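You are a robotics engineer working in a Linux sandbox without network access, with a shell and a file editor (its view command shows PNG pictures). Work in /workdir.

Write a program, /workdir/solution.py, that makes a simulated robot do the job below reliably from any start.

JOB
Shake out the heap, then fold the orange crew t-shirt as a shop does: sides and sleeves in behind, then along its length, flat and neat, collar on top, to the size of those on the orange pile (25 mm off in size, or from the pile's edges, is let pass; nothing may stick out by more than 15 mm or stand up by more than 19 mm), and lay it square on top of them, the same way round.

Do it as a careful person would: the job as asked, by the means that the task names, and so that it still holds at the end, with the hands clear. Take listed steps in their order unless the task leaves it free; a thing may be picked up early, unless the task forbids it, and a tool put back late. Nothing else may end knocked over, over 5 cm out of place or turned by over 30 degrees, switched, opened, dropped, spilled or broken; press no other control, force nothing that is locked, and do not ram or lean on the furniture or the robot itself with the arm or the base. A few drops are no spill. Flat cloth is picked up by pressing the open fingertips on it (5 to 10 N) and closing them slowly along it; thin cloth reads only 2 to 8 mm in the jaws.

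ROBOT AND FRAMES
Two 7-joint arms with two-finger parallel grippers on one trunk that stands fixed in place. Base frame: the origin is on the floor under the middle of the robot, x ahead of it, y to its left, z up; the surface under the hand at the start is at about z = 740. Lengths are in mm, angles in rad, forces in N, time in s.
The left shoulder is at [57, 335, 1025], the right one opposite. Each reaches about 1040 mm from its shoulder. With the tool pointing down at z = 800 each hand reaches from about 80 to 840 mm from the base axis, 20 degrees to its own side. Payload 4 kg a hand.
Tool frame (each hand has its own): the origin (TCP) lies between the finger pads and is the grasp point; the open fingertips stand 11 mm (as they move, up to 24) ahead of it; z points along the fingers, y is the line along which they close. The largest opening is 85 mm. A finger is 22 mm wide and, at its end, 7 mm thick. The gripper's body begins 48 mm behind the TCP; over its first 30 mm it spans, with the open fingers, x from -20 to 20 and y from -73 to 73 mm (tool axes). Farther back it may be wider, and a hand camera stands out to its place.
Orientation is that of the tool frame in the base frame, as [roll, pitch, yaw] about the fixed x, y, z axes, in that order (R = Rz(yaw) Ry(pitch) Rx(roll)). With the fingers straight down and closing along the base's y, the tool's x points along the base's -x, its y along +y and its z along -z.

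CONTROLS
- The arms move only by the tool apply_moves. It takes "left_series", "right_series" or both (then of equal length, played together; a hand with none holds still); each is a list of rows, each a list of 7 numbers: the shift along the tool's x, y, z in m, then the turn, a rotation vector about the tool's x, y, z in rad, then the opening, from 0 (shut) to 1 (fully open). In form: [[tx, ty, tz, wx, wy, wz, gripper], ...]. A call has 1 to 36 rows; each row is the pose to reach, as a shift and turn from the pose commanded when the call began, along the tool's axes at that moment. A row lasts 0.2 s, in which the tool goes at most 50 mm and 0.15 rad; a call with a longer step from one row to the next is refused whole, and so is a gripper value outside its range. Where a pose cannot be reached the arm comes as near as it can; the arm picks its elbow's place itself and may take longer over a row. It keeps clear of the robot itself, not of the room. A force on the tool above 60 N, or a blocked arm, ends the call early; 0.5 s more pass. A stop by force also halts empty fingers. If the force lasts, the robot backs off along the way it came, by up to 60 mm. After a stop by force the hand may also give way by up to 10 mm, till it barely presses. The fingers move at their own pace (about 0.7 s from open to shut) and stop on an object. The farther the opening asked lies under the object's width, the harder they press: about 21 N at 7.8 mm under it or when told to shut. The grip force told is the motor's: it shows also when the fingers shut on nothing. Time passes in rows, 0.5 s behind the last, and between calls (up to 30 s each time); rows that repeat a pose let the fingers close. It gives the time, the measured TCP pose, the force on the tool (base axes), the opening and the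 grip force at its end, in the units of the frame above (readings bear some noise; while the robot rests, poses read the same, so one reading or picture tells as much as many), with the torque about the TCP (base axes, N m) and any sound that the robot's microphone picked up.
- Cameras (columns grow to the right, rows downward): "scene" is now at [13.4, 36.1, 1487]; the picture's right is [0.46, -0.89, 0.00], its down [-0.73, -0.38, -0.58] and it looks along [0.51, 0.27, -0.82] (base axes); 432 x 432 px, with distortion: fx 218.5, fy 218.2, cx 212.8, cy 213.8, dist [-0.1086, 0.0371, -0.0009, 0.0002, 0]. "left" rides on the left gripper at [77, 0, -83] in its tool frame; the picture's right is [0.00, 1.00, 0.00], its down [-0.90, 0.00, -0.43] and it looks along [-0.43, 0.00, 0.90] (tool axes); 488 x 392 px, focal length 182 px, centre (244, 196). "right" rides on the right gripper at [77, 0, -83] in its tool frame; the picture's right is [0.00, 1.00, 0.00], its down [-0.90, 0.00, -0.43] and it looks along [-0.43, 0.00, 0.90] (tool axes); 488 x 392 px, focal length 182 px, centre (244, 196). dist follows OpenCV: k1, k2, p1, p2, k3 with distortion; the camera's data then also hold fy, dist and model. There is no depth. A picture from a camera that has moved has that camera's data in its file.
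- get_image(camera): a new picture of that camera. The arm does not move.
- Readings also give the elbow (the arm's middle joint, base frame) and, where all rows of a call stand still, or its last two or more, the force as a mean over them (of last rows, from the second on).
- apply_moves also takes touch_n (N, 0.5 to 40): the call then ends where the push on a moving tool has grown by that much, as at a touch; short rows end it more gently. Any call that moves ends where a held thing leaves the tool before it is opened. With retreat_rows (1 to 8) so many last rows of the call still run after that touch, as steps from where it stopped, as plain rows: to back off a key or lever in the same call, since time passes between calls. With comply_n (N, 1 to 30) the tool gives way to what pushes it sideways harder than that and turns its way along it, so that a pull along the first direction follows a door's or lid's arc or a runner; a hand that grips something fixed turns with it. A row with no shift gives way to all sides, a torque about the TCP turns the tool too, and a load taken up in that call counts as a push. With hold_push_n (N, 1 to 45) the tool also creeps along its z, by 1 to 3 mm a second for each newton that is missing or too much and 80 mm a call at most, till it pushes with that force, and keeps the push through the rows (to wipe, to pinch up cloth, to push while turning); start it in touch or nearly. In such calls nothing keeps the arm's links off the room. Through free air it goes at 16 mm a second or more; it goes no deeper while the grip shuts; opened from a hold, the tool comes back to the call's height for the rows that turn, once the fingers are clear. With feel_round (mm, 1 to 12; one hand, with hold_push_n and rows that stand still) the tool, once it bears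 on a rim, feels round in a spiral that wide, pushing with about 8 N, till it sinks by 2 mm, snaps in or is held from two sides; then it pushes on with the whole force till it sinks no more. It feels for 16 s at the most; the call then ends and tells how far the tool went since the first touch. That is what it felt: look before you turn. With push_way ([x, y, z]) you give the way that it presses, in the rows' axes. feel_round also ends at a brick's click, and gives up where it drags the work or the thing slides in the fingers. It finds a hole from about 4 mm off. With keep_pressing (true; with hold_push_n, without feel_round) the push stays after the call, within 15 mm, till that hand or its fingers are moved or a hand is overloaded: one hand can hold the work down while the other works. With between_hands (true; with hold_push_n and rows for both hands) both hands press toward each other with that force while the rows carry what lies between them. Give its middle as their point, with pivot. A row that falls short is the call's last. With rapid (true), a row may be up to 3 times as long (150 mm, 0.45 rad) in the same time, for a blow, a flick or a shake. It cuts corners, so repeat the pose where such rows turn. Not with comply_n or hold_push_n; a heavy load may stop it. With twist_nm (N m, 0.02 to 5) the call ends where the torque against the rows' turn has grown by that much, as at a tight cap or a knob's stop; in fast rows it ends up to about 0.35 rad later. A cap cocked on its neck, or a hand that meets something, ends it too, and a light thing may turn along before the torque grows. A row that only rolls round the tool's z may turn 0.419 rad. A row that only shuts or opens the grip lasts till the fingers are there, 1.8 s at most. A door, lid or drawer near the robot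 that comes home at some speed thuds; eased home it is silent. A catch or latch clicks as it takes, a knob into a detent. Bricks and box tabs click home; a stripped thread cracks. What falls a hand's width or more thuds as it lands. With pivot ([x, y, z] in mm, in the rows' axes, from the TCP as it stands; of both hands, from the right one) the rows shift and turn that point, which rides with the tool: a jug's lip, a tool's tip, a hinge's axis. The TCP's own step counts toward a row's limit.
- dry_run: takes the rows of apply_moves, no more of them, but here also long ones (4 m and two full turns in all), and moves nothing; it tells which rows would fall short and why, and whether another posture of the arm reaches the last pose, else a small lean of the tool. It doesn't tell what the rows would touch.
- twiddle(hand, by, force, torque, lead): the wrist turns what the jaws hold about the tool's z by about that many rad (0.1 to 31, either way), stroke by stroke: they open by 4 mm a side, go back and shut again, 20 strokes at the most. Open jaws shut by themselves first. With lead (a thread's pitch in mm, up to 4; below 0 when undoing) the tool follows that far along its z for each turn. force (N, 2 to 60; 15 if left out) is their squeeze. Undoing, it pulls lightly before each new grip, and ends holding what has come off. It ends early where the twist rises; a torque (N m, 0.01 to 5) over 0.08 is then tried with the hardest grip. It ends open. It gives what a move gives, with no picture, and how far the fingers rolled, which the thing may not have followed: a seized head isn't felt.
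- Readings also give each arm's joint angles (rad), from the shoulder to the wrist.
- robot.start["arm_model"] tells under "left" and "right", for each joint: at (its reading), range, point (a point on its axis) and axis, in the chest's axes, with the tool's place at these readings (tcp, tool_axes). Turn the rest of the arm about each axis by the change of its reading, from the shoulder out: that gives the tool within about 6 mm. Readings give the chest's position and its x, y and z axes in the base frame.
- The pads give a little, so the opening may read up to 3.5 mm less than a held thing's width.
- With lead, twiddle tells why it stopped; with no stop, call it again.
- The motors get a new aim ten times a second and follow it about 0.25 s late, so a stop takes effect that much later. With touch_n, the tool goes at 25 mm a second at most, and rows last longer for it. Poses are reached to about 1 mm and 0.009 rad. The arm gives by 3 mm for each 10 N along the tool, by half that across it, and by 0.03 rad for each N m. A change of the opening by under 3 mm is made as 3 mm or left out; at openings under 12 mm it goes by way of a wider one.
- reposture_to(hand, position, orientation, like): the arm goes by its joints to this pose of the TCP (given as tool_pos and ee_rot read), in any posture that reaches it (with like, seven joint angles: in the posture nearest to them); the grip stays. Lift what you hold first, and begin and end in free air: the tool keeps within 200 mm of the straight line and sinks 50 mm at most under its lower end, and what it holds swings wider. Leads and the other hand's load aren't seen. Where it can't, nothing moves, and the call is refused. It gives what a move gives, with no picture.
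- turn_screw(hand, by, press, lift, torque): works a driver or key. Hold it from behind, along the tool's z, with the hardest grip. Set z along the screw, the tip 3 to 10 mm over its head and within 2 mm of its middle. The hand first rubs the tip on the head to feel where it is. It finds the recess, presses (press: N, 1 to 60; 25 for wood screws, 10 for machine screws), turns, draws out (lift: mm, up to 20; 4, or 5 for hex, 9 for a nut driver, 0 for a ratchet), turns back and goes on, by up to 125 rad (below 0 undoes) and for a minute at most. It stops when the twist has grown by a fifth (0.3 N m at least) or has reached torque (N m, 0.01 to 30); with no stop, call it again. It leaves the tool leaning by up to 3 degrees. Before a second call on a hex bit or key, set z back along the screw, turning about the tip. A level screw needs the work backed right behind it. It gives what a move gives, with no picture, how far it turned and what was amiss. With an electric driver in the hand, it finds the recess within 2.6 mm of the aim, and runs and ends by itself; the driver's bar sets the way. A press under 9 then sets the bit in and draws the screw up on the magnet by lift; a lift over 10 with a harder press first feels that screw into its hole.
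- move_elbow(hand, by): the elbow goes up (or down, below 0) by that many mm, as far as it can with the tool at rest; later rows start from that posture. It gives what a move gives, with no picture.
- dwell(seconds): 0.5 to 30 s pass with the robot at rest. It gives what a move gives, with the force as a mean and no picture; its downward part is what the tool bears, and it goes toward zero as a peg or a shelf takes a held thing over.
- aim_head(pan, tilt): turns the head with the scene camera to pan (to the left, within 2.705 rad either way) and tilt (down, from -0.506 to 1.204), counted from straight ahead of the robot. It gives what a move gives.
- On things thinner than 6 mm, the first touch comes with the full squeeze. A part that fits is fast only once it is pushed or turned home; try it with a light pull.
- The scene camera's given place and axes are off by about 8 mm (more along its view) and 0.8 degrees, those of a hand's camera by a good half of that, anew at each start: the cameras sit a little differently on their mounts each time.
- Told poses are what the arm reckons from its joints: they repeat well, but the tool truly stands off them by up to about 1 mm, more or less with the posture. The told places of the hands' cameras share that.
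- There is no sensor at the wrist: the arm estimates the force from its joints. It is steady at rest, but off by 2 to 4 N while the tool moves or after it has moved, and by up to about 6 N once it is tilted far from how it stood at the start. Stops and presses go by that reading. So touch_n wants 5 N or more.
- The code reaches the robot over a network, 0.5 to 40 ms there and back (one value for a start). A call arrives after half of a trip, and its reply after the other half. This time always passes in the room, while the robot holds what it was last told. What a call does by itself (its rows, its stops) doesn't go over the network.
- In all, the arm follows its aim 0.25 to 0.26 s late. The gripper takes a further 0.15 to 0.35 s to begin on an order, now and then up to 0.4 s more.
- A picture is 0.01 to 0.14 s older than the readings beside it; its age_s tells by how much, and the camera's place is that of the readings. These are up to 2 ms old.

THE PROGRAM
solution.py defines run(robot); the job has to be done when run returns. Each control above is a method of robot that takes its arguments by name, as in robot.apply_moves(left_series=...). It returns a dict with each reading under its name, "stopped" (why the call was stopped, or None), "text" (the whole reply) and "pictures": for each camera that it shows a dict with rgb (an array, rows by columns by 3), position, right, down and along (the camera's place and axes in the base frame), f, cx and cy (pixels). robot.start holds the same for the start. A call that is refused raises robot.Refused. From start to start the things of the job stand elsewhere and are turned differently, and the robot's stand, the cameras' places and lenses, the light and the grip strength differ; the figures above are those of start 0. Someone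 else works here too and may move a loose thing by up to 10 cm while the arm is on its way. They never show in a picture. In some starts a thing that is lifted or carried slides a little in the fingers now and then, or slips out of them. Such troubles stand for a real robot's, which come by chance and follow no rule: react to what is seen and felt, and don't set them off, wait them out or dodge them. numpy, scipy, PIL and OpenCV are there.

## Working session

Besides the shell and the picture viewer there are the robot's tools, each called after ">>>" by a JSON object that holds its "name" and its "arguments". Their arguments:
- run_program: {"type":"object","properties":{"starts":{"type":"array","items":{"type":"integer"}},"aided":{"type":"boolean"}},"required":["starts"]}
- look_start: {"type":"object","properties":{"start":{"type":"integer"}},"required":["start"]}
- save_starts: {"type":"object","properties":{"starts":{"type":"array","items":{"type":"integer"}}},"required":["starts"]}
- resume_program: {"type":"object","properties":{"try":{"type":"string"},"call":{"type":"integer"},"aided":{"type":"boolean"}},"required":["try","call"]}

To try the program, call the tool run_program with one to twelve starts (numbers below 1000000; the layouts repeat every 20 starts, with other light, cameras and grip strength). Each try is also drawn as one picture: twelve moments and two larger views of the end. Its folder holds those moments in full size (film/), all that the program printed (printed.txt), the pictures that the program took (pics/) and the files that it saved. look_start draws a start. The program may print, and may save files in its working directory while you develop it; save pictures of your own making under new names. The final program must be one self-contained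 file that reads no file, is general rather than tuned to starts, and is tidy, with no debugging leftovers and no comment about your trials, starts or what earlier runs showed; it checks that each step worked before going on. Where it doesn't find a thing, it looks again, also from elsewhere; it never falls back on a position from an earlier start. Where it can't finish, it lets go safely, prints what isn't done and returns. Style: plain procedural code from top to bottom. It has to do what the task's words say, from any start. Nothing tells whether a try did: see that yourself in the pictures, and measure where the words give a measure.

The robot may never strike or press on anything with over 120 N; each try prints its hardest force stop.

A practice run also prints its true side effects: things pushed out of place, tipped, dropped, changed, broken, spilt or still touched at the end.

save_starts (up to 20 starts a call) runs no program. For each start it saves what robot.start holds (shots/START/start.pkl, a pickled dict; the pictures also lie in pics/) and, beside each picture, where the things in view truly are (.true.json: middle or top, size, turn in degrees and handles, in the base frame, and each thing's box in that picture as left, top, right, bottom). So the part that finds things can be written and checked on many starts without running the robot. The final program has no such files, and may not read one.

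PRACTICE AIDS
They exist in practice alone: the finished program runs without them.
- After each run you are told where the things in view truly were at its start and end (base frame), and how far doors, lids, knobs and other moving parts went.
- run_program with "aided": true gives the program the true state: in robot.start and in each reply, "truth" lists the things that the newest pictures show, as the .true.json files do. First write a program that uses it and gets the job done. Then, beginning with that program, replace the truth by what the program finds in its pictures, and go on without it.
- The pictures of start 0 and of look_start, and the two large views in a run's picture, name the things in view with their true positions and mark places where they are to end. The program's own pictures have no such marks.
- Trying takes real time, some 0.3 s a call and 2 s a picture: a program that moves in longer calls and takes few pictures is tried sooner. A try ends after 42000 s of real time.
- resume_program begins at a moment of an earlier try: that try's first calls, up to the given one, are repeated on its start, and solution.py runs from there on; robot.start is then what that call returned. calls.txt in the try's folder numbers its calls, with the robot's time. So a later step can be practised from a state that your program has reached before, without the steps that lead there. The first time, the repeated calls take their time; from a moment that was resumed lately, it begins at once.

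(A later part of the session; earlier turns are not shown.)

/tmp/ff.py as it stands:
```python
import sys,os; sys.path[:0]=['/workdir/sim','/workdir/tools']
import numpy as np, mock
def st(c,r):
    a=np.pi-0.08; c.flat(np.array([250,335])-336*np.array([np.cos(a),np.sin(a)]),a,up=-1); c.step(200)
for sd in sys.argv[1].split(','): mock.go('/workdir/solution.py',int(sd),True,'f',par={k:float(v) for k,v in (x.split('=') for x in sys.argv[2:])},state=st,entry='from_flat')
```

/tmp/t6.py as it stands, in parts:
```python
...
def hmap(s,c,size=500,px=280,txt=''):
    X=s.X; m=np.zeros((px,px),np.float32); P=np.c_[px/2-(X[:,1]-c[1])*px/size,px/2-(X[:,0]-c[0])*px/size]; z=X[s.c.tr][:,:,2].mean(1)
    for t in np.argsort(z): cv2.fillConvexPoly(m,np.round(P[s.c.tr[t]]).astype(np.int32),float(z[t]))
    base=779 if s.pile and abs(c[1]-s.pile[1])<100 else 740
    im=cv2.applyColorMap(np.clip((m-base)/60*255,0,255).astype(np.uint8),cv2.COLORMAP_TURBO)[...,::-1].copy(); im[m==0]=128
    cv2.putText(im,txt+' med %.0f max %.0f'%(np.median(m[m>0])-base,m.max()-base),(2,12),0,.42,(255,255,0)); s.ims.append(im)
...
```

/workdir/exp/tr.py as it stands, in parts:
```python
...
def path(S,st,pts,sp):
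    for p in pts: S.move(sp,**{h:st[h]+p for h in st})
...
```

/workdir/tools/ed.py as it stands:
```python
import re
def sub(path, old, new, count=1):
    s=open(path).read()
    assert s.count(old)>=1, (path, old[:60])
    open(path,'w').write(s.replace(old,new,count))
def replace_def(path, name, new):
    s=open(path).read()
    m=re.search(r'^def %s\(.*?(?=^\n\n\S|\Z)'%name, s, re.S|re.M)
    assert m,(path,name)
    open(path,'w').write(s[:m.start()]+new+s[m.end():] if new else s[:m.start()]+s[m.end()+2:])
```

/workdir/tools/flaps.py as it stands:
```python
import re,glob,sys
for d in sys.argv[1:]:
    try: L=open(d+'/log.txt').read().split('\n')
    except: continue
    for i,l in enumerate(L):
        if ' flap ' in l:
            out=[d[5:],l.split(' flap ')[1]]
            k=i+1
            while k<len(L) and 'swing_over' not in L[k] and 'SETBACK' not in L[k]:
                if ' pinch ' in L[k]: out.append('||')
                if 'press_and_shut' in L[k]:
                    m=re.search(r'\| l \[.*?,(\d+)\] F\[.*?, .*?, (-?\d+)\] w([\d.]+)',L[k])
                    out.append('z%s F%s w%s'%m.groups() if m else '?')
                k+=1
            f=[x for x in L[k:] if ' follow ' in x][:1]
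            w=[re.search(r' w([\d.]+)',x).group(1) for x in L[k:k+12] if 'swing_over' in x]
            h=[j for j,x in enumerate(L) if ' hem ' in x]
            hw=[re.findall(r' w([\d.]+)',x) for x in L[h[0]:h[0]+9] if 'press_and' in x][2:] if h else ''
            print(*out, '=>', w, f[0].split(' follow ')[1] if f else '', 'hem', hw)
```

```bash
cd /workdir; cat src/z_dev.py; cat build.sh; ls tools runs | head -100
```

```text
import os, re, time
START = int(re.findall(r"\d+", os.getcwd())[-1])
TIME_LIMIT = float(os.environ.get("TL", 70))
MOCK = "/local/" in os.getcwd()
K = int(os.environ.get("VAR", START)) % 12
VARIANT = dict(enough=(9, 99), pat=9, pats=5, drag=(45, 85)[K // 6], rise=(28, 140)[K % 2], thick=2.8, two=K in (2, 7, 10),
               **(dict(taper=-58, inset=20, yaw=0.0, jaws=74.0, force=10.0, tilt=0.0), dict(taper=-68, inset=15, yaw=0.0, jaws=54.0, force=10.0, tilt=0.0),
                  dict(taper=-68, inset=9, yaw=-0.8, jaws=58.0, force=9.0, tilt=0.1))[K // 2 % 3 if K != 7 else 1])
T0 = time.time()
LOG = open("log.txt", "w", buffering=1)


def brief(x):
    if isinstance(x, dict):
        return "{" + " ".join("%s=%s" % (k, brief(v)) for k, v in x.items()) + "}"
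    if isinstance(x, (np.ndarray, list, tuple)):
        return "[" + ",".join(brief(v) for v in x) + "]"
    return ("%.0f" if abs(x) > 8 else "%.2f") % x if isinstance(x, (float, np.floating)) else str(x)


def log(*a):
    print("%.1f" % state["reply"]["clock"], *[brief(x) for x in a], file=LOG)


def trace(rows, r):
    import inspect
    who = [f.function for f in inspect.stack()[2:8] if f.function not in ("move", "play", "carry", "go_and_look", "<module>")][:2]
    log("  .", "<".join(who), len(next(iter(rows.values()))), *["| %s %s F%s w%.1f lag%.0f q%s" % (h[0], brief(r[h + "_tool_pos"]), np.round(r[h + "_wrist_force"]).astype(int).tolist(), r[h + "_gripper_width"], lag(h, rows[h][-1]), np.round(r[h + "_joint angles"], 1).tolist()) for h in rows], r["stopped"] or "", "t%d" % (time.time() - T0))
    state.setdefault("tape", []).append({h: [(p["at"].tolist(), p["axes"].tolist(), p["open"]) for p in v] for h, v in rows.items()})
    if "/local/" in os.getcwd():
        import json
        json.dump(state["tape"], open("tape.json", "w"))


def trace_truth(camera, r):
    if camera == "scene":
        import json
        state.setdefault("arms", []).append({k: np.asarray(v).tolist() for k, v in state["reply"].items() if k.endswith(("_elbow", "_tool_pos", "_ee_rot"))})
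        json.dump(state["arms"], open("arms.json", "w"))
    t = r.get("truth") or []
    t = t["things"] if isinstance(t, dict) else t
    log("  pic", camera, *[{k: v for k, v in th.items() if k not in ("name", "box")} for th in t if th["name"].startswith("orange") or state.get("all")])


def log_fit(fit, shirt):
    log("FIT", dict(score=fit["score"], origin=fit["origin"], angle=wrapped(fit["angle"]), ink=fit["ink"], face=fit.get("face"), area=shirt["area"] / 1000, neck=share_met(fit, (-85, 85), (600, 700)),
                    sh=[share_met(fit, (s * 85, s * 200), (600, 700)) for s in (-1, 1)], sl=[share_met(fit, (s * 200, s * 400), (380, 700)) for s in (-1, 1)],
                    side=[share_met(fit, (s * 235, s * 260), (30, 370)) for s in (-1, 1)], hem=[share_met(fit, (s * 150, s * 250), (0, 100)) for s in (-1, 1)]))


def peek(tag, both=False):
    log(tag)
    snap("scene")


def profile(tag):
    log(tag)
    state["all"] = tag == "end"
    snap("scene")


def finale():
    pile = state["pile"]
    go_and_look({"right": camera_over("right", np.minimum(pile["origin"], [600, 0]) + [-60, -300], 1080, 1.0, 0.75)})
    snap("right")


def from_flat(robot):
    begin(robot)
    fit = {"origin": np.array([930.0, 250.0]), "angle": np.pi / 2 + 0.07, "score": 0, "ink": 0}
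    shirt = look()
    fit = settle(fit, *resample(shirt["outline"], 4))
    spots = {"left": placed(fit, [-222, 20]), "right": placed(fit, [-330, 520])}
    pinch(spots, {"left": table_axes("left", spots["left"]), "right": table_axes("right", spots["right"], -0.68)}, placed(fit, [0, 300]), 40.0)
    frame = fold_right_side(anchored(fit, shirt, [1, 0.55], 262))
    lift_onto_pile(fold_length(fold_left_side(frame)))
    log("END", pat_flat(), overhang())


def fold_length_two(frame):
    shirt = look()
    frame, local = strip_in(shirt, frame, LENGTH)
    hem, bearing = np.median(local[local[:, 1] < local[:, 1].min() + 45, 1]), frame["angle"] - np.pi / 2
    level = (hem + local[:, 1].max()) / 2 + 3
    sides = [np.polyval(edge_line(local, side, (hem + 35, hem + 115)), hem + 19) for side in (-1, 1)]
    spots = {}
    for hand in HANDS:
        across = np.mean(sides) + SIDE[hand] * max((sides[1] - sides[0]) / 2 - 22, 78)
        spot = placed(frame, [across, edge_at(local, across, -1) + 17])
        spots[hand] = spot - 1.15 * max(distance(spot, SHOULDER[hand][:2]) - 1015, 0) * heading(bearing)
    log("hem", hem, sides, level)
    pinch(spots, {hand: table_axes(hand, spots[hand]) for hand in HANDS}, placed(frame, [0, 130]), 60.0, layers=3, force=9.0, tilt=0.1)
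    peek("hem held")
    anchor, crease = anchored(frame, shirt, [0, 1], level + 90), np.linspace([100, level], [-100, level], 30)
    ending = {hand: pointing(bearing - SIDE[hand] * 2.3, 0.45, bearing - SIDE[hand] * 2.1) for hand in HANDS}
    targets = {hand: unplaced(frame, spot) * [1, -1] + [-np.mean(sides), 2 * level - 90] for hand, spot in held_places().items()}
    poses = {hand: arch(spots[hand], placed(frame, targets[hand]), state[hand]["axes"], ending[hand], 36, VARIANT["rise"]) for hand in HANDS}
    for _ in range(4):
        swing_over(poses)
        picture = snap("scene")
        frame = follow(anchor, picture)
        gaps = edge_gaps(picture, placed(frame, crease), np.tile(heading(bearing), (len(crease), 1)), TABLE + 19, 90)
        short = dict(zip(HANDS, np.polyval(bow_of(gaps), [-0.78, 0.78])))
        mean = np.mean(list(short.values()))
        log("short", short, targets, gaps[::3])
        if mean < 6:
            break
        for hand in HANDS:
            targets[hand][1] += np.clip(0.9 * mean + short[hand], 0, 90)
        poses = {hand: [tips_on(placed(frame, targets[hand]), TABLE + 36, ending[hand])] for hand in HANDS}
    move(shifted(HANDS, -7 * UP), speed=150.0)
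    let_go(HANDS, -38 * heading(bearing), 24.0)
    return frame


if VARIANT["two"]:
    fold_length = fold_length_two
#!/bin/bash
cd /workdir; cat src/[a-g]_*.py src/z_dev.py > solution.py
runs:
002_start1
003_start0
004_start1
004_start10
004_start12
004_start13
004_start16
004_start17
004_start2
004_start3
004_start5
004_start6
004_start7
004_start9
005_start100
005_start101
005_start102
005_start103
005_start104
005_start105
005_start106
005_start107
005_start108
005_start109
005_start110
005_start111
006_start108
007_start108
009_start100
009_start101
009_start102
009_start103
010_start112
010_start113
010_start114
010_start115
010_start116
010_start117
010_start118
010_start119
010_start120
010_start121
010_start122
010_start123
011_start124
011_start125
011_start126
011_start127
011_start128
011_start129
011_start130
011_start131
011_start132
011_start133
011_start134
011_start135
012_start136
012_start137
012_start138
012_start139
012_start140
012_start141
012_start142
012_start143
012_start144
012_start145
012_start146
012_start147
013_start148
013_start149
013_start150
013_start151
013_start152
013_start153
013_start154
013_start155
013_start156
013_start157
013_start158
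013_start159
014_start160
014_start161
014_start162
014_start163
014_start164
014_start165
014_start166
014_start167
014_start168
014_start169
014_start170
014_start171
015_start172
015_start173
015_start174
015_start175
015_start176
015_start177
015_start178
```

```bash
cd /workdir; for d in runs/017_*/; do echo "== $d"; grep -E " (crease|sleeve|side|hem|packet|strip|SETBACK|END|REFUSED|pile) " $d/log.txt | cut -c1-230; done
```

```text
== runs/017_start200/
6.6 pile {origin=[587,-186] angle=-0.04 size=[345,268] top=779}
58.5 crease [-0.95,244] 10 [-264,559]
69.8 sleeve -264 559 [-264,504]
82.7 side {right=[346,510] left=[233,14]} [-13,-10,-4.41,-6.97,-7.44,-5.69,-1.12,0.18,-2.71,-6.49,-7.44,-3.65,3.10,5.25,7.27] -5.40
100.9 strip [[-112,-116,-123,-126,-135,-127,-118],[98,106,116,119,121,125,122]] -14 682
100.9 hem 1.60 [-105,106] 345 115 -8
108.1 hem held
114.5 SETBACK a hand could not get to its place
119.5 strip [[-137,-135,-135,-133,-123,-124,-120],[114,117,121,124,127,130,129]] 316 691
119.5 SETBACK a fold did not give the size that it should
== runs/017_start201/
7.0 pile {origin=[663,-244] angle=0.21 size=[347,269] top=779}
60.0 crease [-0.95,256] 21 [-243,576]
70.7 sleeve -243 576 [-243,564]
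78.9 side {right=[342,491] left=[239,24]} [2.43,1.29,-0.70,-1.84,-3.83,-2.00,-2.29,-1.31,-1.04,-3.04,-3.77,1.01,-1.84,3.37,10] -1.88
102.4 strip [[-104,-115,-124,-129,-133,-132,-118],[99,113,118,128,125,127,119]] -9 680
102.4 hem 1.21 [-101,99] 344 102 -2.71
110.8 hem held
125.3 pile {origin=[662,-244] angle=0.21 size=[347,269] top=779}
127.9 strip [[-120,-123,-126,-123,-124,-119,-113],[131,128,128,129,129,127,125]] 340 667
127.9 packet [-122,128] {left=340 right=342} 326
175.8 END 36 [0.63,-1.75,7.12,9]
== runs/017_start202/
7.0 pile {origin=[655,-304] angle=0.26 size=[349,269] top=779}
56.9 crease [-0.92,251] 24 [-217,593]
79.2 SETBACK the shirt did not open flat
== runs/017_start203/
8.5 pile {origin=[609,-312] angle=-0.01 size=[355,276] top=779}
56.3 crease [-0.99,258] 14 [-231,574]
67.3 sleeve -231 574 [-231,562]
76.0 side {right=[344,500] left=[237,24]} [-2.76,-6.94,-10,-10,-11,-12,-12,-12,-13,-14,-17,-14,-8,0.57,9] -14
95.5 strip [[-109,-125,-133,-142,-149,-146,-128],[89,97,102,103,105,116,123]] -12 686
95.5 hem -2.42 [-92,105] 345 112 -6.97
104.5 hem held
111.5 SETBACK a hand could not get to its place
116.9 strip [[-137,-144,-147,-149,-142,-136,-129],[106,108,109,111,115,121,119]] 303 684
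116.9 SETBACK a fold did not give the size that it should
== runs/017_start204/
8.1 pile {origin=[578,-211] angle=0.06 size=[355,275] top=779}
56.5 crease [-0.82,216] 13 [-237,597]
74.7 SETBACK the shirt did not open flat
== runs/017_start205/
8.2 pile {origin=[609,-199] angle=-0.07 size=[354,275] top=779}
59.1 crease [-0.79,219] 25 [-269,554]
69.3 sleeve -269 554 [-269,497]
78.1 side {right=[344,508] left=[216,20]} [-7.68,-5.14,-3.03,-1.36,1.61,6.25,12,17,17,14,11,6.64,3.87,3.63,6.80] 4.90
95.7 strip [[-115,-121,-120,-116,-124,-132,-127],[105,112,117,122,120,128,134]] -4.17 670
95.7 hem 9 [-114,104] 342 117 -13
104.2 hem held
115.0 pile {origin=[609,-198] angle=-0.07 size=[354,275] top=779}
117.5 strip [[-122,-125,-129,-131,-133,-133,-129],[115,118,123,126,128,132,133]] 342 666
117.5 packet [-120,118] {left=344 right=345} 321
159.0 END 14 [-1.58,-1.01,7.21,17]
== runs/017_start206/
7.0 pile {origin=[514,-190] angle=-0.26 size=[352,272] top=779}
55.1 crease [-1.04,283] 26 [-297,547]
65.7 sleeve -297 547 [-297,497]
73.4 side {right=[350,511] left=[237,21]} [-5.76,-9,-7.83,-5.72,-3.61,1.49,3.60,3.28,-0.02,-3.33,-1.07,-4.38,-7.54,-2.71,-3.17] -4.19
92.8 strip [[-112,-122,-128,-134,-141,-147,-142],[95,104,110,112,109,118,121]] -17 681
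92.8 hem -0.58 [-97,109] 343
100.1 hem held
112.8 pile {origin=[514,-190] angle=-0.26 size=[353,272] top=779}
115.0 strip [[-119,-125,-127,-128,-129,-130,-128],[123,125,124,122,118,117,116]] 403 705
115.0 packet [-116,125] {left=404 right=406} 300
157.7 END 11 [-4.46,10,19,-0.27]
== runs/017_start207/
8.4 pile {origin=[578,-305] angle=0.06 size=[350,271] top=779}
57.1 crease [-0.77,200] 9 [-259,554]
66.0 sleeve -259 554 [-259,524]
76.6 side {right=[343,511] left=[202,31]} [-6.83,-7.48,-4.75,-4.41,-2.25,0.61,5.15,10,13,14,13,13,4.22,8,5.81] 6.04
91.6 strip [[-112,-117,-121,-124,-134,-151,-156],[109,110,113,111,108,109,105]] 13 672
91.6 hem 27 [-94,126] 352 112 14
98.4 hem held
102.8 SETBACK a hand could not get to its place
108.1 strip [[-133,-137,-144,-150,-152,-161,-152],[108,106,108,109,109,107,105]] 352 673
108.1 SETBACK a fold did not give the size that it should
== runs/017_start208/
7.2 pile {origin=[682,-200] angle=0.17 size=[353,274] top=779}
57.6 crease [-0.95,263] 28 [-227,592]
66.6 sleeve -227 592 [-227,580]
74.1 side {right=[343,502] left=[245,21]} [14,10,9,8,6.98,5.91,5.94,4.87,1.45,-1.44,-1.37,3.57,5.17,11,19] -0.18
93.4 strip [[-92,-104,-116,-124,-134,-129,-110],[104,113,127,131,131,133,129]] -8 683
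93.4 hem 2.71 [-93,102] 346 93 9
109.2 hem held
114.2 SETBACK a hand could not get to its place
120.2 REFUSED it found no way there; nothing moved
120.2 strip [[-116,-123,-132,-132,-130,-125,-115],[132,132,132,132,131,132,127]] 289 664
120.2 SETBACK a fold did not give the size that it should
== runs/017_start209/
7.4 pile {origin=[611,-313] angle=0.03 size=[353,272] top=779}
57.8 crease [-1.08,297] 30 [-301,560]
80.7 sleeve -301 560 [-301,497]
91.5 side {right=[349,509] left=[230,104]} [61,59,54,49,44,43,44,39,38,34,29,25,21,19,21] 21
107.1 strip [[-68,-78,-87,-94,-103,-112,-112],[79,109,126,132,138,146,152]] -3.19 672
107.1 hem 14 [-84,61] 346 45 9
129.1 hem held
138.6 pile {origin=[611,-314] angle=0.03 size=[353,272] top=779}
141.6 strip [[-110,-117,-121,-129,-133,-134,-132],[143,145,143,142,138,130,128]] 339 676
141.6 packet [-114,134] {left=340 right=360} 326
187.4 END 28 [10,15,12,10]
== runs/017_start210/
7.9 pile {origin=[546,-185] angle=-0.24 size=[356,275] top=779}
57.9 crease [-0.78,231] 38 [-273,563]
73.2 sleeve -273 563 [-273,497]
82.2 side {right=[345,507] left=[224,18]} [114,9,11,16,21,26,32,40,47,50,46,40,37,36,34] 36
100.9 strip [[-88,-91,-93,-86,-96,-113,-123],[152,159,159,153,140,141,133]] 4.34 685
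100.9 hem 26 [-105,137] 358 75 36
108.2 hem held
115.9 SETBACK a hand could not get to its place
120.6 strip [[-88,-99,-105,-114,-119,-122,-125],[150,148,147,145,144,144,134]] 326 686
120.6 SETBACK a fold did not give the size that it should
== runs/017_start211/
7.2 pile {origin=[618,-312] angle=-0.04 size=[348,270] top=779}
55.3 crease [-0.87,247] 32 [-278,548]
65.0 sleeve -278 548 [-278,497]
73.4 side {right=[346,513] left=[221,26]} [3.07,-1.40,0.80,3.00,6.74,11,14,17,20,19,19,15,12,8,10] 11
90.4 strip [[-104,-108,-110,-112,-115,-124,-125],[106,119,123,123,124,130,133]] 12 677
90.4 hem 21 [-107,101] 352
98.7 hem held
113.7 pile {origin=[618,-312] angle=-0.04 size=[348,270] top=779}
116.1 strip [[-127,-133,-138,-144,-149,-150,-148],[124,123,122,122,127,128,118]] 363 699
116.1 packet [-116,134] {left=369 right=364} 332
178.4 END 13 [2.04,-1.54,3.21,24]
```

```bash
cd /workdir; cat tools/truth.py tools/overlay.py tools/hmap.py tools/ff.py; ls tools; python3 tools/truth.py runs/017_*/ 2>&1 | tail -30
```

```text
"""truth.py DIRS: true end state in the frame of the pile's top shirt (aided runs)"""
import sys,re,numpy as np
for d in sys.argv[1:]:
    L=open(d+'/log.txt').read().split('\n')
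    T=[l for l in L if 'top_z=' in l and 'size=[286' in l and 'corners' in l]
    E=[l for l in L if ' END ' in l]
    if not T or not E: print(d[-3:],'no end'); continue
    l=T[-1]
    g=lambda k:np.array(eval(re.search(r'[{ ]'+k+r'=(\[\[.*?\]\]|\[.*?\]|[-\d.]+)',l).group(1)),float)
    b=np.array(re.search(r'centre=\[([-\d.]+),([-\d.]+),[-\d.]+\] size=\[286,372,20\] yaw=([-\d.]+)',l).groups(),float)
    a=np.radians(b[2]+90); R=np.array([[np.cos(a),-np.sin(a)],[np.sin(a),np.cos(a)]])
    f=lambda p:((p[...,:2]-b[:2])@R).round().astype(int).tolist()
    P=[x for x in L if ' packet ' in x]
    tops=[int(x) for x in re.findall(r'[{ ]top_z=(\d+)','\n'.join(T))]
    print(d[-3:],'L',P[-1].split()[-1] if P else '', 'top',list(dict.fromkeys(tops[-8:])),'c',f(g('centre')),'neck',f(g('neck')),'corners',f(g('corners')),'own',f(g('own_corners')),E[-1].split(' ',1)[1])
"""overlay.py NAME DIRS : packet on the table (mirrored, about the grips) beside the end state on the pile"""
import sys,glob,re,os; sys.path[:0]=['/workdir/tools']
import numpy as np, cv2, vz
from stage import pics
cols=[]
for d in sys.argv[2:]:
    L=open(d+'/log.txt').read().split('\n')
    i=[k for k,l in enumerate(L) if ' packet ' in l]
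    if not i: continue
    i=i[-1]
    p=[l for l in L[i:] if ' pinch ' in l][0]
    l,r=[np.array(eval(x),float) for x in re.search(r'left=\[(.*?)\] right=\[(.*?)\]',p).groups()]
    a=float(re.search(r'angle=(\S+)',[x for x in L if ' FIT ' in x][-1]).group(1))-np.pi/2
    P=pics(d)
    f0=[f for f,w,_ in P if 'picture_from_above<lift' in w][-1]
    f1=[f for f,w,_ in P if re.search("overhang|bumps_on|finale",w) and f.endswith("right.png")]
    if not f1: continue
    f1=f1[-1]
    ox,oy,b=map(float,re.findall(r'pile \{origin=\[([-\d.]+),([-\d.]+)\] angle=([-\d.]+)','\n'.join(L))[-1])
    U,V=np.meshgrid(np.arange(230,-230,-1.4),np.arange(200,-200,-1.4),indexing='ij')
    def view(f,o,a,z,flip):
        u=(-U-160) if flip else U
        X=o[0]+np.cos(a)*u-np.sin(a)*V; Y=o[1]+np.sin(a)*u+np.cos(a)*V
        pic=vz.load(f); uv=np.nan_to_num(vz.project(pic,np.stack([X,Y,np.full_like(X,z)],-1)),nan=-9).astype(np.float32)
        im=cv2.remap(pic['rgb'],uv[...,0],uv[...,1],cv2.INTER_CUBIC)
        cv2.rectangle(im,(int((200-137)/1.4),int((230-176)/1.4)),(int((200+137)/1.4),int((230+176)/1.4)),(0,255,255),1)
        im[::5,im.shape[1]//2]=(0,0,255)
        return im
    A=view(f0,(l+r)/2,a,756,True); B=view(f1,(ox,oy),b,803,False)
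    cv2.putText(A,d[-3:],(5,14),0,.5,(255,255,255))
    cols.append(np.vstack([A,B]))
n=int(os.environ.get('N',6))
while len(cols)%n and len(cols)>n: cols.append(cols[0]*0)
vz.save(np.vstack([np.hstack(cols[i:i+n]) for i in range(0,len(cols),n)]),sys.argv[1])
"""hmap.py NAME DIR... : end state with a stereo height map"""
import sys,glob,re,os; sys.path[:0]=['/workdir/tools']
import numpy as np, cv2, vz
from stage import pics
def sweep(ps,X,Y,zs,sig=5):
    cs=[]
    for z in zs:
        g=[]
        for p in ps:
            uv=np.nan_to_num(vz.project(p,np.stack([X,Y,np.full_like(X,z)],-1)),nan=-9).astype(np.float32)
            a=cv2.remap(p['g'],uv[...,0],uv[...,1],cv2.INTER_CUBIC); g.append(a)
        B=lambda a: cv2.GaussianBlur(a,(0,0),sig)
        cs.append(B(g[0]*g[1])/np.sqrt(B(g[0]**2)*B(g[1]**2)+1e-9))
    cs=np.array(cs); k=np.clip(cs.argmax(0),1,len(zs)-2)
    c0,c1,c2=(np.take_along_axis(cs,(k+o)[None],0)[0] for o in (-1,0,1))
    return zs[k]+(zs[1]-zs[0])*np.clip(0.5*(c0-c2)/np.minimum(c0-2*c1+c2,-1e-6),-1,1),c1
def prep(f):
    p=vz.load(f); g=np.log(p['rgb'].astype(np.float32).sum(-1)+30); g=cv2.GaussianBlur(g,(0,0),0.6)-cv2.GaussianBlur(g,(0,0),2.0)
    p['g']=g/np.sqrt(cv2.GaussianBlur(g*g,(0,0),2.5)+2e-5); return p
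def colour(h,lo,hi): return cv2.applyColorMap(np.clip((h-lo)/(hi-lo)*255,0,255).astype(np.uint8),cv2.COLORMAP_TURBO)[...,::-1].copy()
if __name__=='__main__':
  rows=[]
  for d in sys.argv[2:]:
    if not os.path.exists(d+'/film.png'): continue
    P=pics(d); fin=[f for f,w,l in P if (w.startswith('finale') or 'bumps_on' in w) and f.endswith('right.png')]
    if 'bumps_on' in ''.join(w for f,w,l in P): fin=fin[:2] if os.environ.get('FIRST') else fin[-2:]
    if len(fin)<2: continue
    ox,oy,a=map(float,re.findall(r'pile \{origin=\[([-\d.]+),([-\d.]+)\] angle=([-\d.]+)',open(d+'/log.txt').read())[-1])
    U,V=np.meshgrid(np.arange(250,-250,-1.5),np.arange(215,-215,-1.5),indexing='ij')
    X=ox+np.cos(a)*U-np.sin(a)*V; Y=oy+np.sin(a)*U+np.cos(a)*V
    ps=[prep(f) for f in fin[:2]]
    h,c=sweep(ps,X,Y,np.arange(716,850,3.0),6)
    uv=np.nan_to_num(vz.project(ps[0],np.stack([X,Y,cv2.medianBlur(h.astype(np.float32),5)],-1)),nan=-9).astype(np.float32)
    im=cv2.remap(ps[0]['rgb'],uv[...,0],uv[...,1],cv2.INTER_CUBIC); o=(im[...,0].astype(int)-im[...,2])>40
    inner=cv2.erode(o.astype(np.uint8),np.ones((13,13),np.uint8))>0
    tab=np.median(h[(~cv2.dilate(o.astype(np.uint8),np.ones((21,21),np.uint8)).astype(bool))&(c>0.5)]) if np.any(c>0.5) else 0
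    print(d,'table %.0f'%tab,'top pct 5/50/95/99.5',np.round(np.percentile(h[inner],[5,50,95,99.5])),'corr %.2f'%np.median(c[inner]))
    hc=colour(h,np.median(h[inner])-25,np.median(h[inner])+25); hc[c<0.3]=0
    for q in (im,hc): cv2.rectangle(q,(int(72/1.5),int(64/1.5)),(int(358/1.5),int(436/1.5)),(0,255,255),1)
    cv2.putText(im,d[-3:],(5,14),0,.5,(255,255,255)); rows.append(np.vstack([im,hc]))
  vz.save(np.hstack(rows),sys.argv[1])
import sys,os; sys.path[:0]=['/workdir/sim','/workdir/tools']
import numpy as np, mock
def st(c,r):
    a=np.pi+0.07; c.flat(np.array([930,250])+336*np.array([np.cos(a),np.sin(a)]),a,up=-1); c.step(200)
for sd in sys.argv[1].split(','): mock.go('/workdir/solution.py',int(sd),True,'f',par={k:float(v) for k,v in (x.split('=') for x in sys.argv[2:])},state=st,entry='from_flat')
clr.py
corner.py
corners.py
crop.py
ed.py
endv.py
ff.py
fitv.py
flap.py
flaps.py
flapv.py
grip.py
hmap.py
lenfold.py
looks.py
overlay.py
sheet.py
sides.py
stage.py
t1.py
t2.py
t3.py
t4.py
t5.py
tops.py
truebox.py
truth.py
vz.py
zoom.py
00/ no end
01/ L 326 top [825, 818] c [-17, 5] neck [162, 9] corners [[-165, 126], [-165, -123], [158, -113], [148, 127]] own [[151, 61], [134, -57], [67, 18], [-21, -36]] END 36 [0.63,-1.75,7.12,9]
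02/ no end
03/ no end
04/ no end
05/ L 321 top [824, 819] c [-11, 9] neck [159, 27] corners [[-169, 110], [-165, -111], [159, -93], [136, 152]] own [[169, 67], [145, -25], [-1, -20], [42, -50]] END 14 [-1.58,-1.01,7.21,17]
06/ L 300 top [821, 816] c [7, -3] neck [196, -10] corners [[-167, -112], [190, -129], [195, 121], [-162, 112]] own [[83, 25], [97, -102], [100, 14], [113, -75]] END 11 [-4.46,10,19,-0.27]
07/ no end
08/ no end
09/ L 326 top [821, 818] c [-10, 1] neck [163, -26] corners [[-183, 110], [-152, -118], [153, -146], [134, 129]] own [[68, 31], [176, -49], [82, 34], [71, -63]] END 28 [10,15,12,10]
10/ no end
11/ L 332 top [820, 818] c [-11, 12] neck [158, 3] corners [[-170, 116], [-167, -120], [161, -109], [144, 167]] own [[144, 167], [140, -75], [55, 27], [88, 67]] END 13 [2.04,-1.54,3.21,24]
```

```bash
cd /workdir; python3 tools/flaps.py runs/01[4-7]_*/ 2>&1 | cut -c1-200; cat tools/fitv.py
```

```text
014_start160/ 203 469 || z772 F0 w24.8 z771 F2 w5.1 z796 F0 w3.5 => ['2.9', '2.9', '2.9'] [0.18,-9,-0.48] 27 44 140 hem 
014_start161/ 204 471 || z774 F0 w25.2 z772 F0 w0.0 z796 F-1 w0.0 || z773 F0 w30.9 z772 F0 w2.7 z796 F0 w2.7 => ['2.4', '2.4', '2.4'] [0.78,-10,-0.78] 37 50 138 hem 
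014_start162/ 210 479 || z771 F1 w25.2 z772 F0 w3.2 z797 F0 w3.2 => ['3.2', '3.2'] [-6.15,-6.30,-0.71] 39 45 139 hem 
014_start163/ 213 498 || z772 F-1 w24.8 z771 F-1 w2.9 z797 F-4 w2.9 => ['2.9', '2.9'] [-2.47,-9,-0.78] 33 45 144 hem 
014_start164/ 219 497 || z772 F1 w24.7 z771 F1 w2.7 z797 F-2 w2.7 => ['2.7', '2.7', '2.7'] [-0.90,-9,-0.48] 29 44 143 hem 
014_start166/ 227 480 || z772 F3 w25.2 z772 F3 w5.6 z797 F0 w2.0 => ['2.0', '2.0', '2.0'] [-3.06,-5.72,-0.52] 26 37 140 hem 
014_start167/ 224 482 || z773 F0 w24.9 z773 F1 w0.0 z798 F1 w0.0 || z773 F0 w30.8 z772 F0 w1.5 z797 F-1 w1.5 => ['0.0'] [-1.56,-1.41,-0.25] 31 35 141 hem 
014_start167/ 223 485 || z773 F2 w24.9 z772 F1 w2.4 z797 F-1 w2.4 => ['2.0', '2.0'] [-1.56,-1.41,-0.25] 31 35 141 hem 
014_start168/ 216 485 || z771 F2 w25.6 z772 F0 w2.4 z797 F0 w2.4 => ['1.9', '1.9', '1.9'] [-0.44,-3.22,-0.51] 42 47 145 hem 
014_start169/ 231 485 || z771 F0 w24.8 z771 F1 w5.2 z796 F-2 w5.2 || z772 F0 w20.0 z772 F0 w1.5 z796 F-3 w1.5 => ['0.4'] [-1.93,-1.97,-0.47] 33 41 142 hem 
014_start169/ 232 472 || z773 F0 w24.8 z772 F-2 w0.0 z797 F-2 w0.0 || z773 F-1 w30.8 z771 F-1 w2.8 z796 F-3 w2.8 => ['2.8', '2.4', '2.4'] [-1.93,-1.97,-0.47] 33 41 142 hem 
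014_start170/ 198 467 || z772 F3 w24.8 z772 F2 w0.0 z796 F2 w0.0 || z771 F3 w30.8 z771 F2 w2.4 z795 F3 w2.4 => ['2.4', '2.4', '2.4'] [0.66,-3.72,0.16] 16 36 139 hem 
014_start171/ 226 480 || z775 F0 w25.1 z774 F-1 w1.9 z799 F-1 w1.9 => ['1.9', '1.9', '1.9'] [-1.83,-2.52,-0.49] 33 41 142 hem 
015_start172/ 233 496 || z772 F2 w24.8 z771 F1 w2.8 z796 F-1 w2.0 => ['2.0', '2.0', '2.0', '2.0'] [-4.46,-3.67,-0.63] 27 34 142 hem 
015_start173/ 220 474 || z771 F1 w24.8 z770 F0 w1.8 z796 F1 w1.8 || z770 F1 w30.4 z770 F1 w2.4 z795 F-2 w2.4 => ['2.4', '2.4', '2.4'] [-0.82,-6.69,-0.57] 23 39 142 hem 
015_start174/ 218 479 || z772 F-1 w24.8 z771 F0 w2.4 z796 F-2 w2.4 => ['2.1', '2.1'] [-1.68,-2.87,-0.34] 30 36 153 hem 
015_start176/ 213 498 || z770 F-1 w24.9 z770 F2 w2.8 z795 F-2 w2.8 => ['2.8', '2.8', '2.8'] [-2.40,-5.40,-0.52] 40 46 146 hem 
015_start177/ 213 482 || z772 F2 w25.5 z772 F2 w2.3 z797 F-1 w2.3 => ['2.3', '2.3', '2.3'] [-3.82,-7.82,-0.86] 32 47 137 hem 
015_start178/ 208 467 || z772 F1 w25.6 z772 F1 w0.0 z796 F0 w0.0 || z772 F0 w30.8 z771 F0 w0.0 z796 F0 w0.0 || z771 F0 w36.8 z770 F1 w2.8 z795 F-1 w2.8 => ['2.8', '2.8'] [1.78,-12,-0.38] 21 48 144 hem
015_start179/ 206 466 || z771 F0 w25.2 z770 F2 w4.8 z794 F2 w4.8 || z771 F1 w24.8 z771 F1 w5.6 z795 F0 w5.6 || z771 F1 w24.8 z771 F2 w5.2 z796 F0 w5.2 => ['4.8', '4.8', '4.8'] [-0.84,-10,-0.74] 35 49 
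015_start180/ 214 495 || z772 F1 w25.0 z772 F1 w2.0 z797 F0 w2.0 => ['2.0', '2.0', '2.0'] [-0.94,-7.62,-0.48] 33 43 143 hem 
015_start182/ 201 463 || z773 F0 w24.8 z772 F1 w2.8 z797 F0 w0.0 || z772 F0 w30.8 z771 F0 w0.0 z796 F-1 w0.0 || z772 F1 w37.1 z771 F1 w2.4 z796 F0 w2.1 => ['2.1', '2.1', '2.1'] [0.99,-10,-0.64] 24 49 
015_start183/ 216 494 || z771 F0 w24.6 z770 F2 w2.0 z795 F-2 w2.0 => ['2.0', '2.0', '2.0'] [-1.50,-7.42,-0.47] 40 49 145 hem 
016_start184/ 214 479 || z771 F0 w25.2 z770 F1 w3.9 z794 F0 w3.9 => ['3.6', '3.6'] [-3.12,-7.26,-0.64] 38 48 143 hem [['3.9', '6.8']]
016_start185/ 226 479 || z771 F2 w25.2 z771 F-1 w0.0 z796 F-3 w0.0 || z771 F0 w30.9 z769 F0 w2.4 z794 F-2 w2.4 => ['2.4', '2.4', '2.4'] [-3.60,-2.89,-0.70] 24 34 142 hem [['2.1', '4.5']]
016_start186/ 223 494 || z772 F0 w25.2 z772 F0 w0.0 z797 F0 w0.0 || z772 F2 w30.8 z771 F2 w1.6 z797 F2 w1.6 || z770 F0 w37.6 z770 F0 w2.8 z796 F0 w2.4 => ['2.4', '2.0', '2.0'] [-3.88,-2.63,-0.19] 20 3
016_start187/ 224 475 || z772 F1 w24.7 z771 F1 w0.0 z797 F0 w0.0 || z772 F0 w30.8 z771 F0 w4.2 z795 F0 w3.0 => ['3.0', '3.0', '3.0'] [-0.61,-5.93,-0.47] 23 40 140 hem [['6.8', '3.4']]
016_start188/ 218 491 || z773 F1 w25.2 z772 F1 w2.1 z797 F-1 w2.1 => ['2.1', '2.1', '2.1'] [-0.08,-6.75,-0.55] 31 44 143 hem [['2.3', '6.3']]
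016_start189/ 230 489 || z772 F2 w24.7 z771 F2 w2.4 z796 F0 w2.4 => ['2.4', '2.4', '2.4'] [-2.80,-5.15,-0.36] 29 35 140 hem [['3.1', '4.8']]
016_start190/ 234 488 || z772 F1 w24.8 z771 F2 w2.1 z796 F1 w2.1 => ['2.1', '2.1', '2.1'] [-0.81,-3.71,-0.35] 28 36 141 hem [['2.3', '4.4']]
016_start191/ 226 480 || z772 F-1 w25.3 z770 F-1 w2.3 z795 F-1 w2.3 => ['2.3', '2.3'] [-1.11,-3.30,-0.46] 29 37 144 hem [['2.3', '4.8']]
016_start195/ 217 491 || z769 F2 w25.5 z770 F1 w0.0 z795 F-1 w0.0 || z770 F2 w30.8 z769 F2 w4.9 z794 F0 w3.8 => ['3.5', '3.5'] [-0.50,-9,-0.54] 31 47 146 hem [['3.8', '8.0']]
016_start196/ 207 466 || z772 F0 w25.2 z771 F0 w1.1 z796 F-1 w1.1 || z772 F0 w30.5 z772 F0 w2.8 z796 F-1 w2.8 => ['2.8', '2.8'] [-0.56,-10,-0.71] 28 46 141 hem [['3.9', '3.9']]
016_start197/ 207 483 || z770 F0 w24.8 z769 F3 w3.6 z794 F-1 w3.6 => ['3.6', '3.6'] [-1.05,-7.84,-0.53] 36 47 143 hem [['3.6', '5.6'], ['3.6', '5.3']]
016_start198/ 211 476 || z771 F1 w24.8 z771 F3 w1.4 z795 F2 w1.4 || z771 F0 w31.0 z770 F5 w4.0 z795 F1 w4.0 || z771 F-1 w24.8 z770 F1 w3.2 z795 F1 w3.2 => ['3.2', '3.2', '3.2'] [-0.55,-9,-0.50] 27 49 
017_start200/ 216 496 || z771 F1 w25.2 z770 F2 w2.4 z795 F-1 w2.4 => ['2.4', '2.4', '2.4'] [-1.28,-3.45,-0.45] 36 46 146 hem [['6.0']]
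017_start201/ 215 491 || z771 F0 w25.5 z771 F0 w2.4 z795 F-1 w2.4 => ['2.4', '2.4'] [-0.54,-7.89,-0.34] 37 49 145 hem [['3.6']]
017_start202/ 212 487 || z772 F0 w25.2 z771 F0 w1.5 z796 F-1 w1.5 || z771 F2 w30.5 z771 F1 w4.5 z796 F-1 w4.5 || z772 F0 w25.2 z771 F0 w5.2 z796 F-2 w5.2 => ['4.8'] [0.00,0.00,0.00] 0.00 49 141 hem 
017_start203/ 210 482 || z771 F1 w25.2 z771 F1 w1.9 z795 F-1 w1.9 => ['1.9', '1.9'] [-1.13,-6.89,-0.34] 37 50 144 hem [['3.3']]
017_start204/ 241 459 || z771 F-1 w24.9 z770 F-1 w0.0 z795 F-1 w0.0 || z771 F-1 w30.8 z770 F1 w0.0 z794 F-2 w0.0 || z770 F-1 w36.9 z768 F0 w3.2 z793 F-2 w3.2 => ['2.9'] [0.00,0.00,0.00] 0.00 45 130 he
017_start205/ 238 474 || z771 F1 w24.7 z770 F1 w3.0 z795 F-3 w3.0 => ['3.0', '3.0'] [-2.17,-2.50,-0.43] 30 44 142 hem [['9.9']]
017_start206/ 229 497 || z772 F0 w24.9 z771 F-1 w2.0 z797 F-2 w2.0 => ['2.0', '2.0', '2.0'] [-0.74,-1.66,-0.32] 30 34 149 hem [['1.7', '1.7']]
017_start207/ 227 453 || z770 F-1 w24.8 z770 F-2 w2.2 z795 F-2 w2.2 => ['2.2', '2.2', '2.2'] [-2.79,-5.94,-0.83] 25 45 136 hem [['7.2']]
017_start208/ 214 493 || z771 F1 w25.2 z770 F2 w2.1 z794 F1 w2.1 => ['2.1', '2.1'] [-0.89,-2.89,-0.19] 30 44 146 hem [['1.6'], ['71.2', '85.3']]
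017_start209/ 225 480 || z771 F0 w24.8 z770 F1 w4.8 z794 F0 w4.4 || z771 F1 w24.4 z770 F0 w6.4 z796 F1 w6.4 || z770 F1 w25.2 z771 F1 w4.0 z796 F0 w4.0 => ['4.0', '4.0', '4.0'] [-3.38,-2.19,-0.33] 19 3
017_start210/ 237 485 || z772 F1 w25.1 z771 F1 w0.0 z796 F-1 w0.0 || z771 F1 w30.8 z771 F2 w3.5 z796 F1 w3.5 => ['3.5', '3.5', '3.5'] [-5.39,-3.58,-0.65] 23 39 136 hem [['3.2']]
017_start211/ 233 485 || z772 F0 w25.2 z772 F1 w2.4 z797 F-1 w2.4 => ['2.4', '2.4', '2.4'] [-3.82,-3.50,-0.54] 31 39 140 hem [['5.2', '4.9']]
"""fitv.py NAME IDX DIRS: the IDX-th look (left picture, 0 = heap) in the frame of its FIT, with the pattern; prints the crease's straightness"""
import sys,re,glob,json,os,cv2,numpy as np
ds=[os.path.abspath(d) for d in sys.argv[3:]]; os.chdir('/tmp/w1'); sys.path[:0]=['/workdir']
import solution as S
def load(f,cam):
    c=json.load(open(f[:-4]+'.json')); c={a:(np.array(b,float) if isinstance(b,list) else b) for a,b in c.items()}; c['rgb']=cv2.imread(f)[...,::-1]; return S.prepared(c,cam)
def looks(d):
    L=open(d+'/log.txt').read().split('\n'); fs=sorted(glob.glob(d+'/pics/*.png'))[3:]; k=0; cur=[]; out=[]; pile=None
    for l in L:
        if re.match(r'[\d.]+   pic ',l) and k<len(fs): cur.append(fs[k]); k+=1
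        elif '   . ' in l and ' look<' in l: cur=[]
        m=re.search(r' pile \{origin=\[(.*?),(.*?)\] angle=(\S+) size=\[(.*?),(.*?)\]',l)
        if m: v=list(map(float,m.groups())); pile={'origin':np.array(v[:2]),'angle':v[2],'size':np.array(v[3:]),'top':779}
        m=re.search(r' FIT .*origin=\[(.*?),(.*?)\] angle=(\S+)',l)
        if m: out.append(([f for f in cur if 'scene' not in f],{'origin':np.array([float(m[1]),float(m[2])]),'angle':float(m[3])},pile))
    return out
if __name__=='__main__':
    ims=[]; idx=int(sys.argv[2]); r=float(os.environ.get('RES',2))
    for d in ds:
        v=looks(d)
        if len(v)<=idx or not v[idx][0]: continue
        fs,fit,S.state['pile']=v[idx]; pics=[load(f,'left') for f in fs[:2]]; sh=S.shirt_in(pics); loc=S.unplaced(fit,sh['outline'])
        if idx==1:
            try:
                lv=np.linspace(70,400,23); e=S.edges_across(loc,-1,lv); p=np.polyfit(lv,e,1); print(d[-12:],'slope %.2f max %.0f rms %.1f'%(p[0],np.abs(e-np.polyval(p,lv)).max(),np.std(e-np.polyval(p,lv))))
            except Exception as x: print(d[-12:],x)
        P=np.stack(np.meshgrid(np.arange(400,-330,-r),np.arange(-60,720,r)),-1)
        im=cv2.remap(np.ascontiguousarray(pics[0]['rgb'][...,::-1]),*S.pixels(pics[0],S.at_height(S.placed(fit,P),746)),cv2.INTER_CUBIC)
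        px=lambda p:np.c_[(400-p[:,0])/r,(p[:,1]+60)/r].astype(np.int32)
        cv2.polylines(im,[px(S.PATTERN)],True,(255,255,0),1); cv2.polylines(im,[px(np.array([[-107,0],[-126,320],[-130,620]]))],False,(0,255,0),1); cv2.putText(im,d[-3:],(3,14),0,0.5,(255,255,255),1); ims.append(im)
    N=int(os.environ.get('N',4)); ims+=[0*ims[0]]*(-len(ims)%N)
    cv2.imwrite('/workdir/view/%s.png'%sys.argv[1],np.vstack([np.hstack(ims[k:k+N]) for k in range(0,len(ims),N)]))
```

```bash
cd /workdir; grep -hE "left the tool|slid|slipped" runs/01[3-7]_*/log.txt | cut -c1-60,200-420 | head -40; echo; grep -E "SETBACK" runs/01[3-7]_*/log.txt | sed 's/runs.//; s/.log.txt//' | cut -c1-150
```

```text
72.1   . swing_over<open_flap 14 | l [713,228,1032] F[2, 2,  the measured one t2826
72.1 SETBACK a move was stopped: stopped in row 8 (left hand
70.1   . swing_over<open_flap 15 | l [727,216,1019] F[0, 0, w the measured one t3452
70.1 SETBACK a move was stopped: stopped in row 9 (left hand
97.2   . press_and_shut<pinch 2 | l [848,375,771] F[1, -2, 2 row 2 (left hand): the held thing left the tool; the commanded pose is now the measured one t5208
97.2 SETBACK a move was stopped: stopped in row 2 (left hand
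116.1   . swing_over<fold_over 8 | l [452,338,832] F[-1, 2, ed in row 3 (left hand): the held thing left the tool; the commanded pose is now the measured one t5810
116.1 SETBACK a move was stopped: stopped in row 3 (left han
99.2   . press_and_shut<pinch 2 | l [895,354,769] F[-1, 0, 2in row 2 (left hand): the held thing left the tool; the commanded pose is now the measured one t4993

013_start151:121.4 SETBACK a hand could not get to its place
013_start152:115.4 SETBACK a hand could not get to its place
013_start153:93.3 SETBACK a side does not lie out for folding
013_start154:118.6 SETBACK a hand could not get to its place
013_start157:77.6 SETBACK the shirt did not open flat
014_start167:72.1 SETBACK a move was stopped: stopped in row 8 (left hand): the held thing left the tool; the commanded pose is now the measured one
014_start169:70.1 SETBACK a move was stopped: stopped in row 9 (left hand): the held thing left the tool; the commanded pose is now the measured one
014_start170:166.4 SETBACK a hand could not get to its place
014_start171:97.2 SETBACK a move was stopped: stopped in row 2 (left hand): the held thing left the tool; the commanded pose is now the measured one
015_start177:100.9 SETBACK a hand could not get to its place
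015_start182:184.8 SETBACK a hand could not get to its place
016_start186:116.1 SETBACK a move was stopped: stopped in row 3 (left hand): the held thing left the tool; the commanded pose is now the measured one
016_start186:120.2 SETBACK a fold did not give the size that it should
017_start200:114.5 SETBACK a hand could not get to its place
017_start200:119.5 SETBACK a fold did not give the size that it should
017_start202:79.2 SETBACK the shirt did not open flat
017_start203:111.5 SETBACK a hand could not get to its place
017_start203:116.9 SETBACK a fold did not give the size that it should
017_start204:74.7 SETBACK the shirt did not open flat
017_start207:102.8 SETBACK a hand could not get to its place
017_start207:108.1 SETBACK a fold did not give the size that it should
017_start208:114.2 SETBACK a hand could not get to its place
017_start208:120.2 SETBACK a fold did not give the size that it should
017_start210:115.9 SETBACK a hand could not get to its place
017_start210:120.6 SETBACK a fold did not give the size that it should
```

```bash
cd /workdir; grep -E " (heights|bumps|END) " runs/017_*/log.txt | sed 's/runs.017_start//; s/.log.txt//' | cut -c1-220
python3 - <<'E'
import sys; sys.path[:0]=['tools']
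from ed import *
sub('tools/hmap.py',"(w.startswith('finale') or 'bumps_on' in w)","'bumps_on' in w")
sub('tools/overlay.py','"overhang|bumps_on|finale"','"overhang|bumps_on"')
E
python3 tools/hmap.py hm runs/017_start{201,205,206,209,211}
```

```text
201:158.3 heights [780,798,813,832]
201:158.3 bumps [[102,-112,34],[18,-36,19],[-10,-67,17],[-93,112,17],[35,3.50,15]]
201:173.9 heights [780,800,809,836]
201:173.9 bumps [[-138,-80,36],[-136,111,13],[-3.00,-22,13],[90,112,9],[-72,-112,9]]
201:175.8 END 36 [0.63,-1.75,7.12,9]
205:143.6 heights [801,811,822,827]
205:143.6 bumps [[11,-8,16],[51,3.50,11],[-13,26,9],[40,-39,9],[-31,-13,8]]
205:157.2 heights [799,809,819,823]
205:157.2 bumps [[6.00,5.00,14],[-81,112,10],[-33,111,10],[81,89,10],[30,-29,9]]
205:159.0 END 14 [-1.58,-1.01,7.21,17]
206:142.9 heights [797,803,815,819]
206:142.9 bumps [[76,18,16],[30,111,13],[93,-21,12],[35,14,11],[-12,111,10]]
206:156.5 heights [795,802,810,813]
206:156.5 bumps [[90,19,11],[-165,-112,11],[-27,2.00,9],[-147,-58,9],[-123,-111,7.54]]
206:157.7 END 11 [-4.46,10,19,-0.27]
209:170.1 heights [795,807,817,833]
209:170.1 bumps [[-165,-62,26],[15,112,12],[68,26,12],[27,71,10],[57,112,10]]
209:185.6 heights [797,807,813,835]
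209:185.6 bumps [[-165,-112,28],[-39,-7.00,10],[-165,-70,8],[-12,94,8],[-79,5.00,6.27]]
209:187.4 END 28 [10,15,12,10]
211:161.8 heights [790,803,812,815]
211:161.8 bumps [[37,9,12],[-144,-112,12],[12,112,12],[-62,112,10],[72,33,10]]
211:176.6 heights [789,800,807,813]
211:176.6 bumps [[-105,112,13],[80,-70,9],[-56,-112,8],[-165,112,7.58],[48,112,6.78]]
211:178.4 END 13 [2.04,-1.54,3.21,24]
runs/017_start201 table 757 top pct 5/50/95/99.5 [784. 800. 809. 813.] corr 0.58
runs/017_start205 table 738 top pct 5/50/95/99.5 [794. 809. 818. 823.] corr 0.74
runs/017_start206 table 799 top pct 5/50/95/99.5 [788. 801. 809. 812.] corr 0.71
runs/017_start209 table 746 top pct 5/50/95/99.5 [794. 806. 813. 832.] corr 0.82
runs/017_start211 table 738 top pct 5/50/95/99.5 [785. 800. 806. 811.] corr 0.89
```

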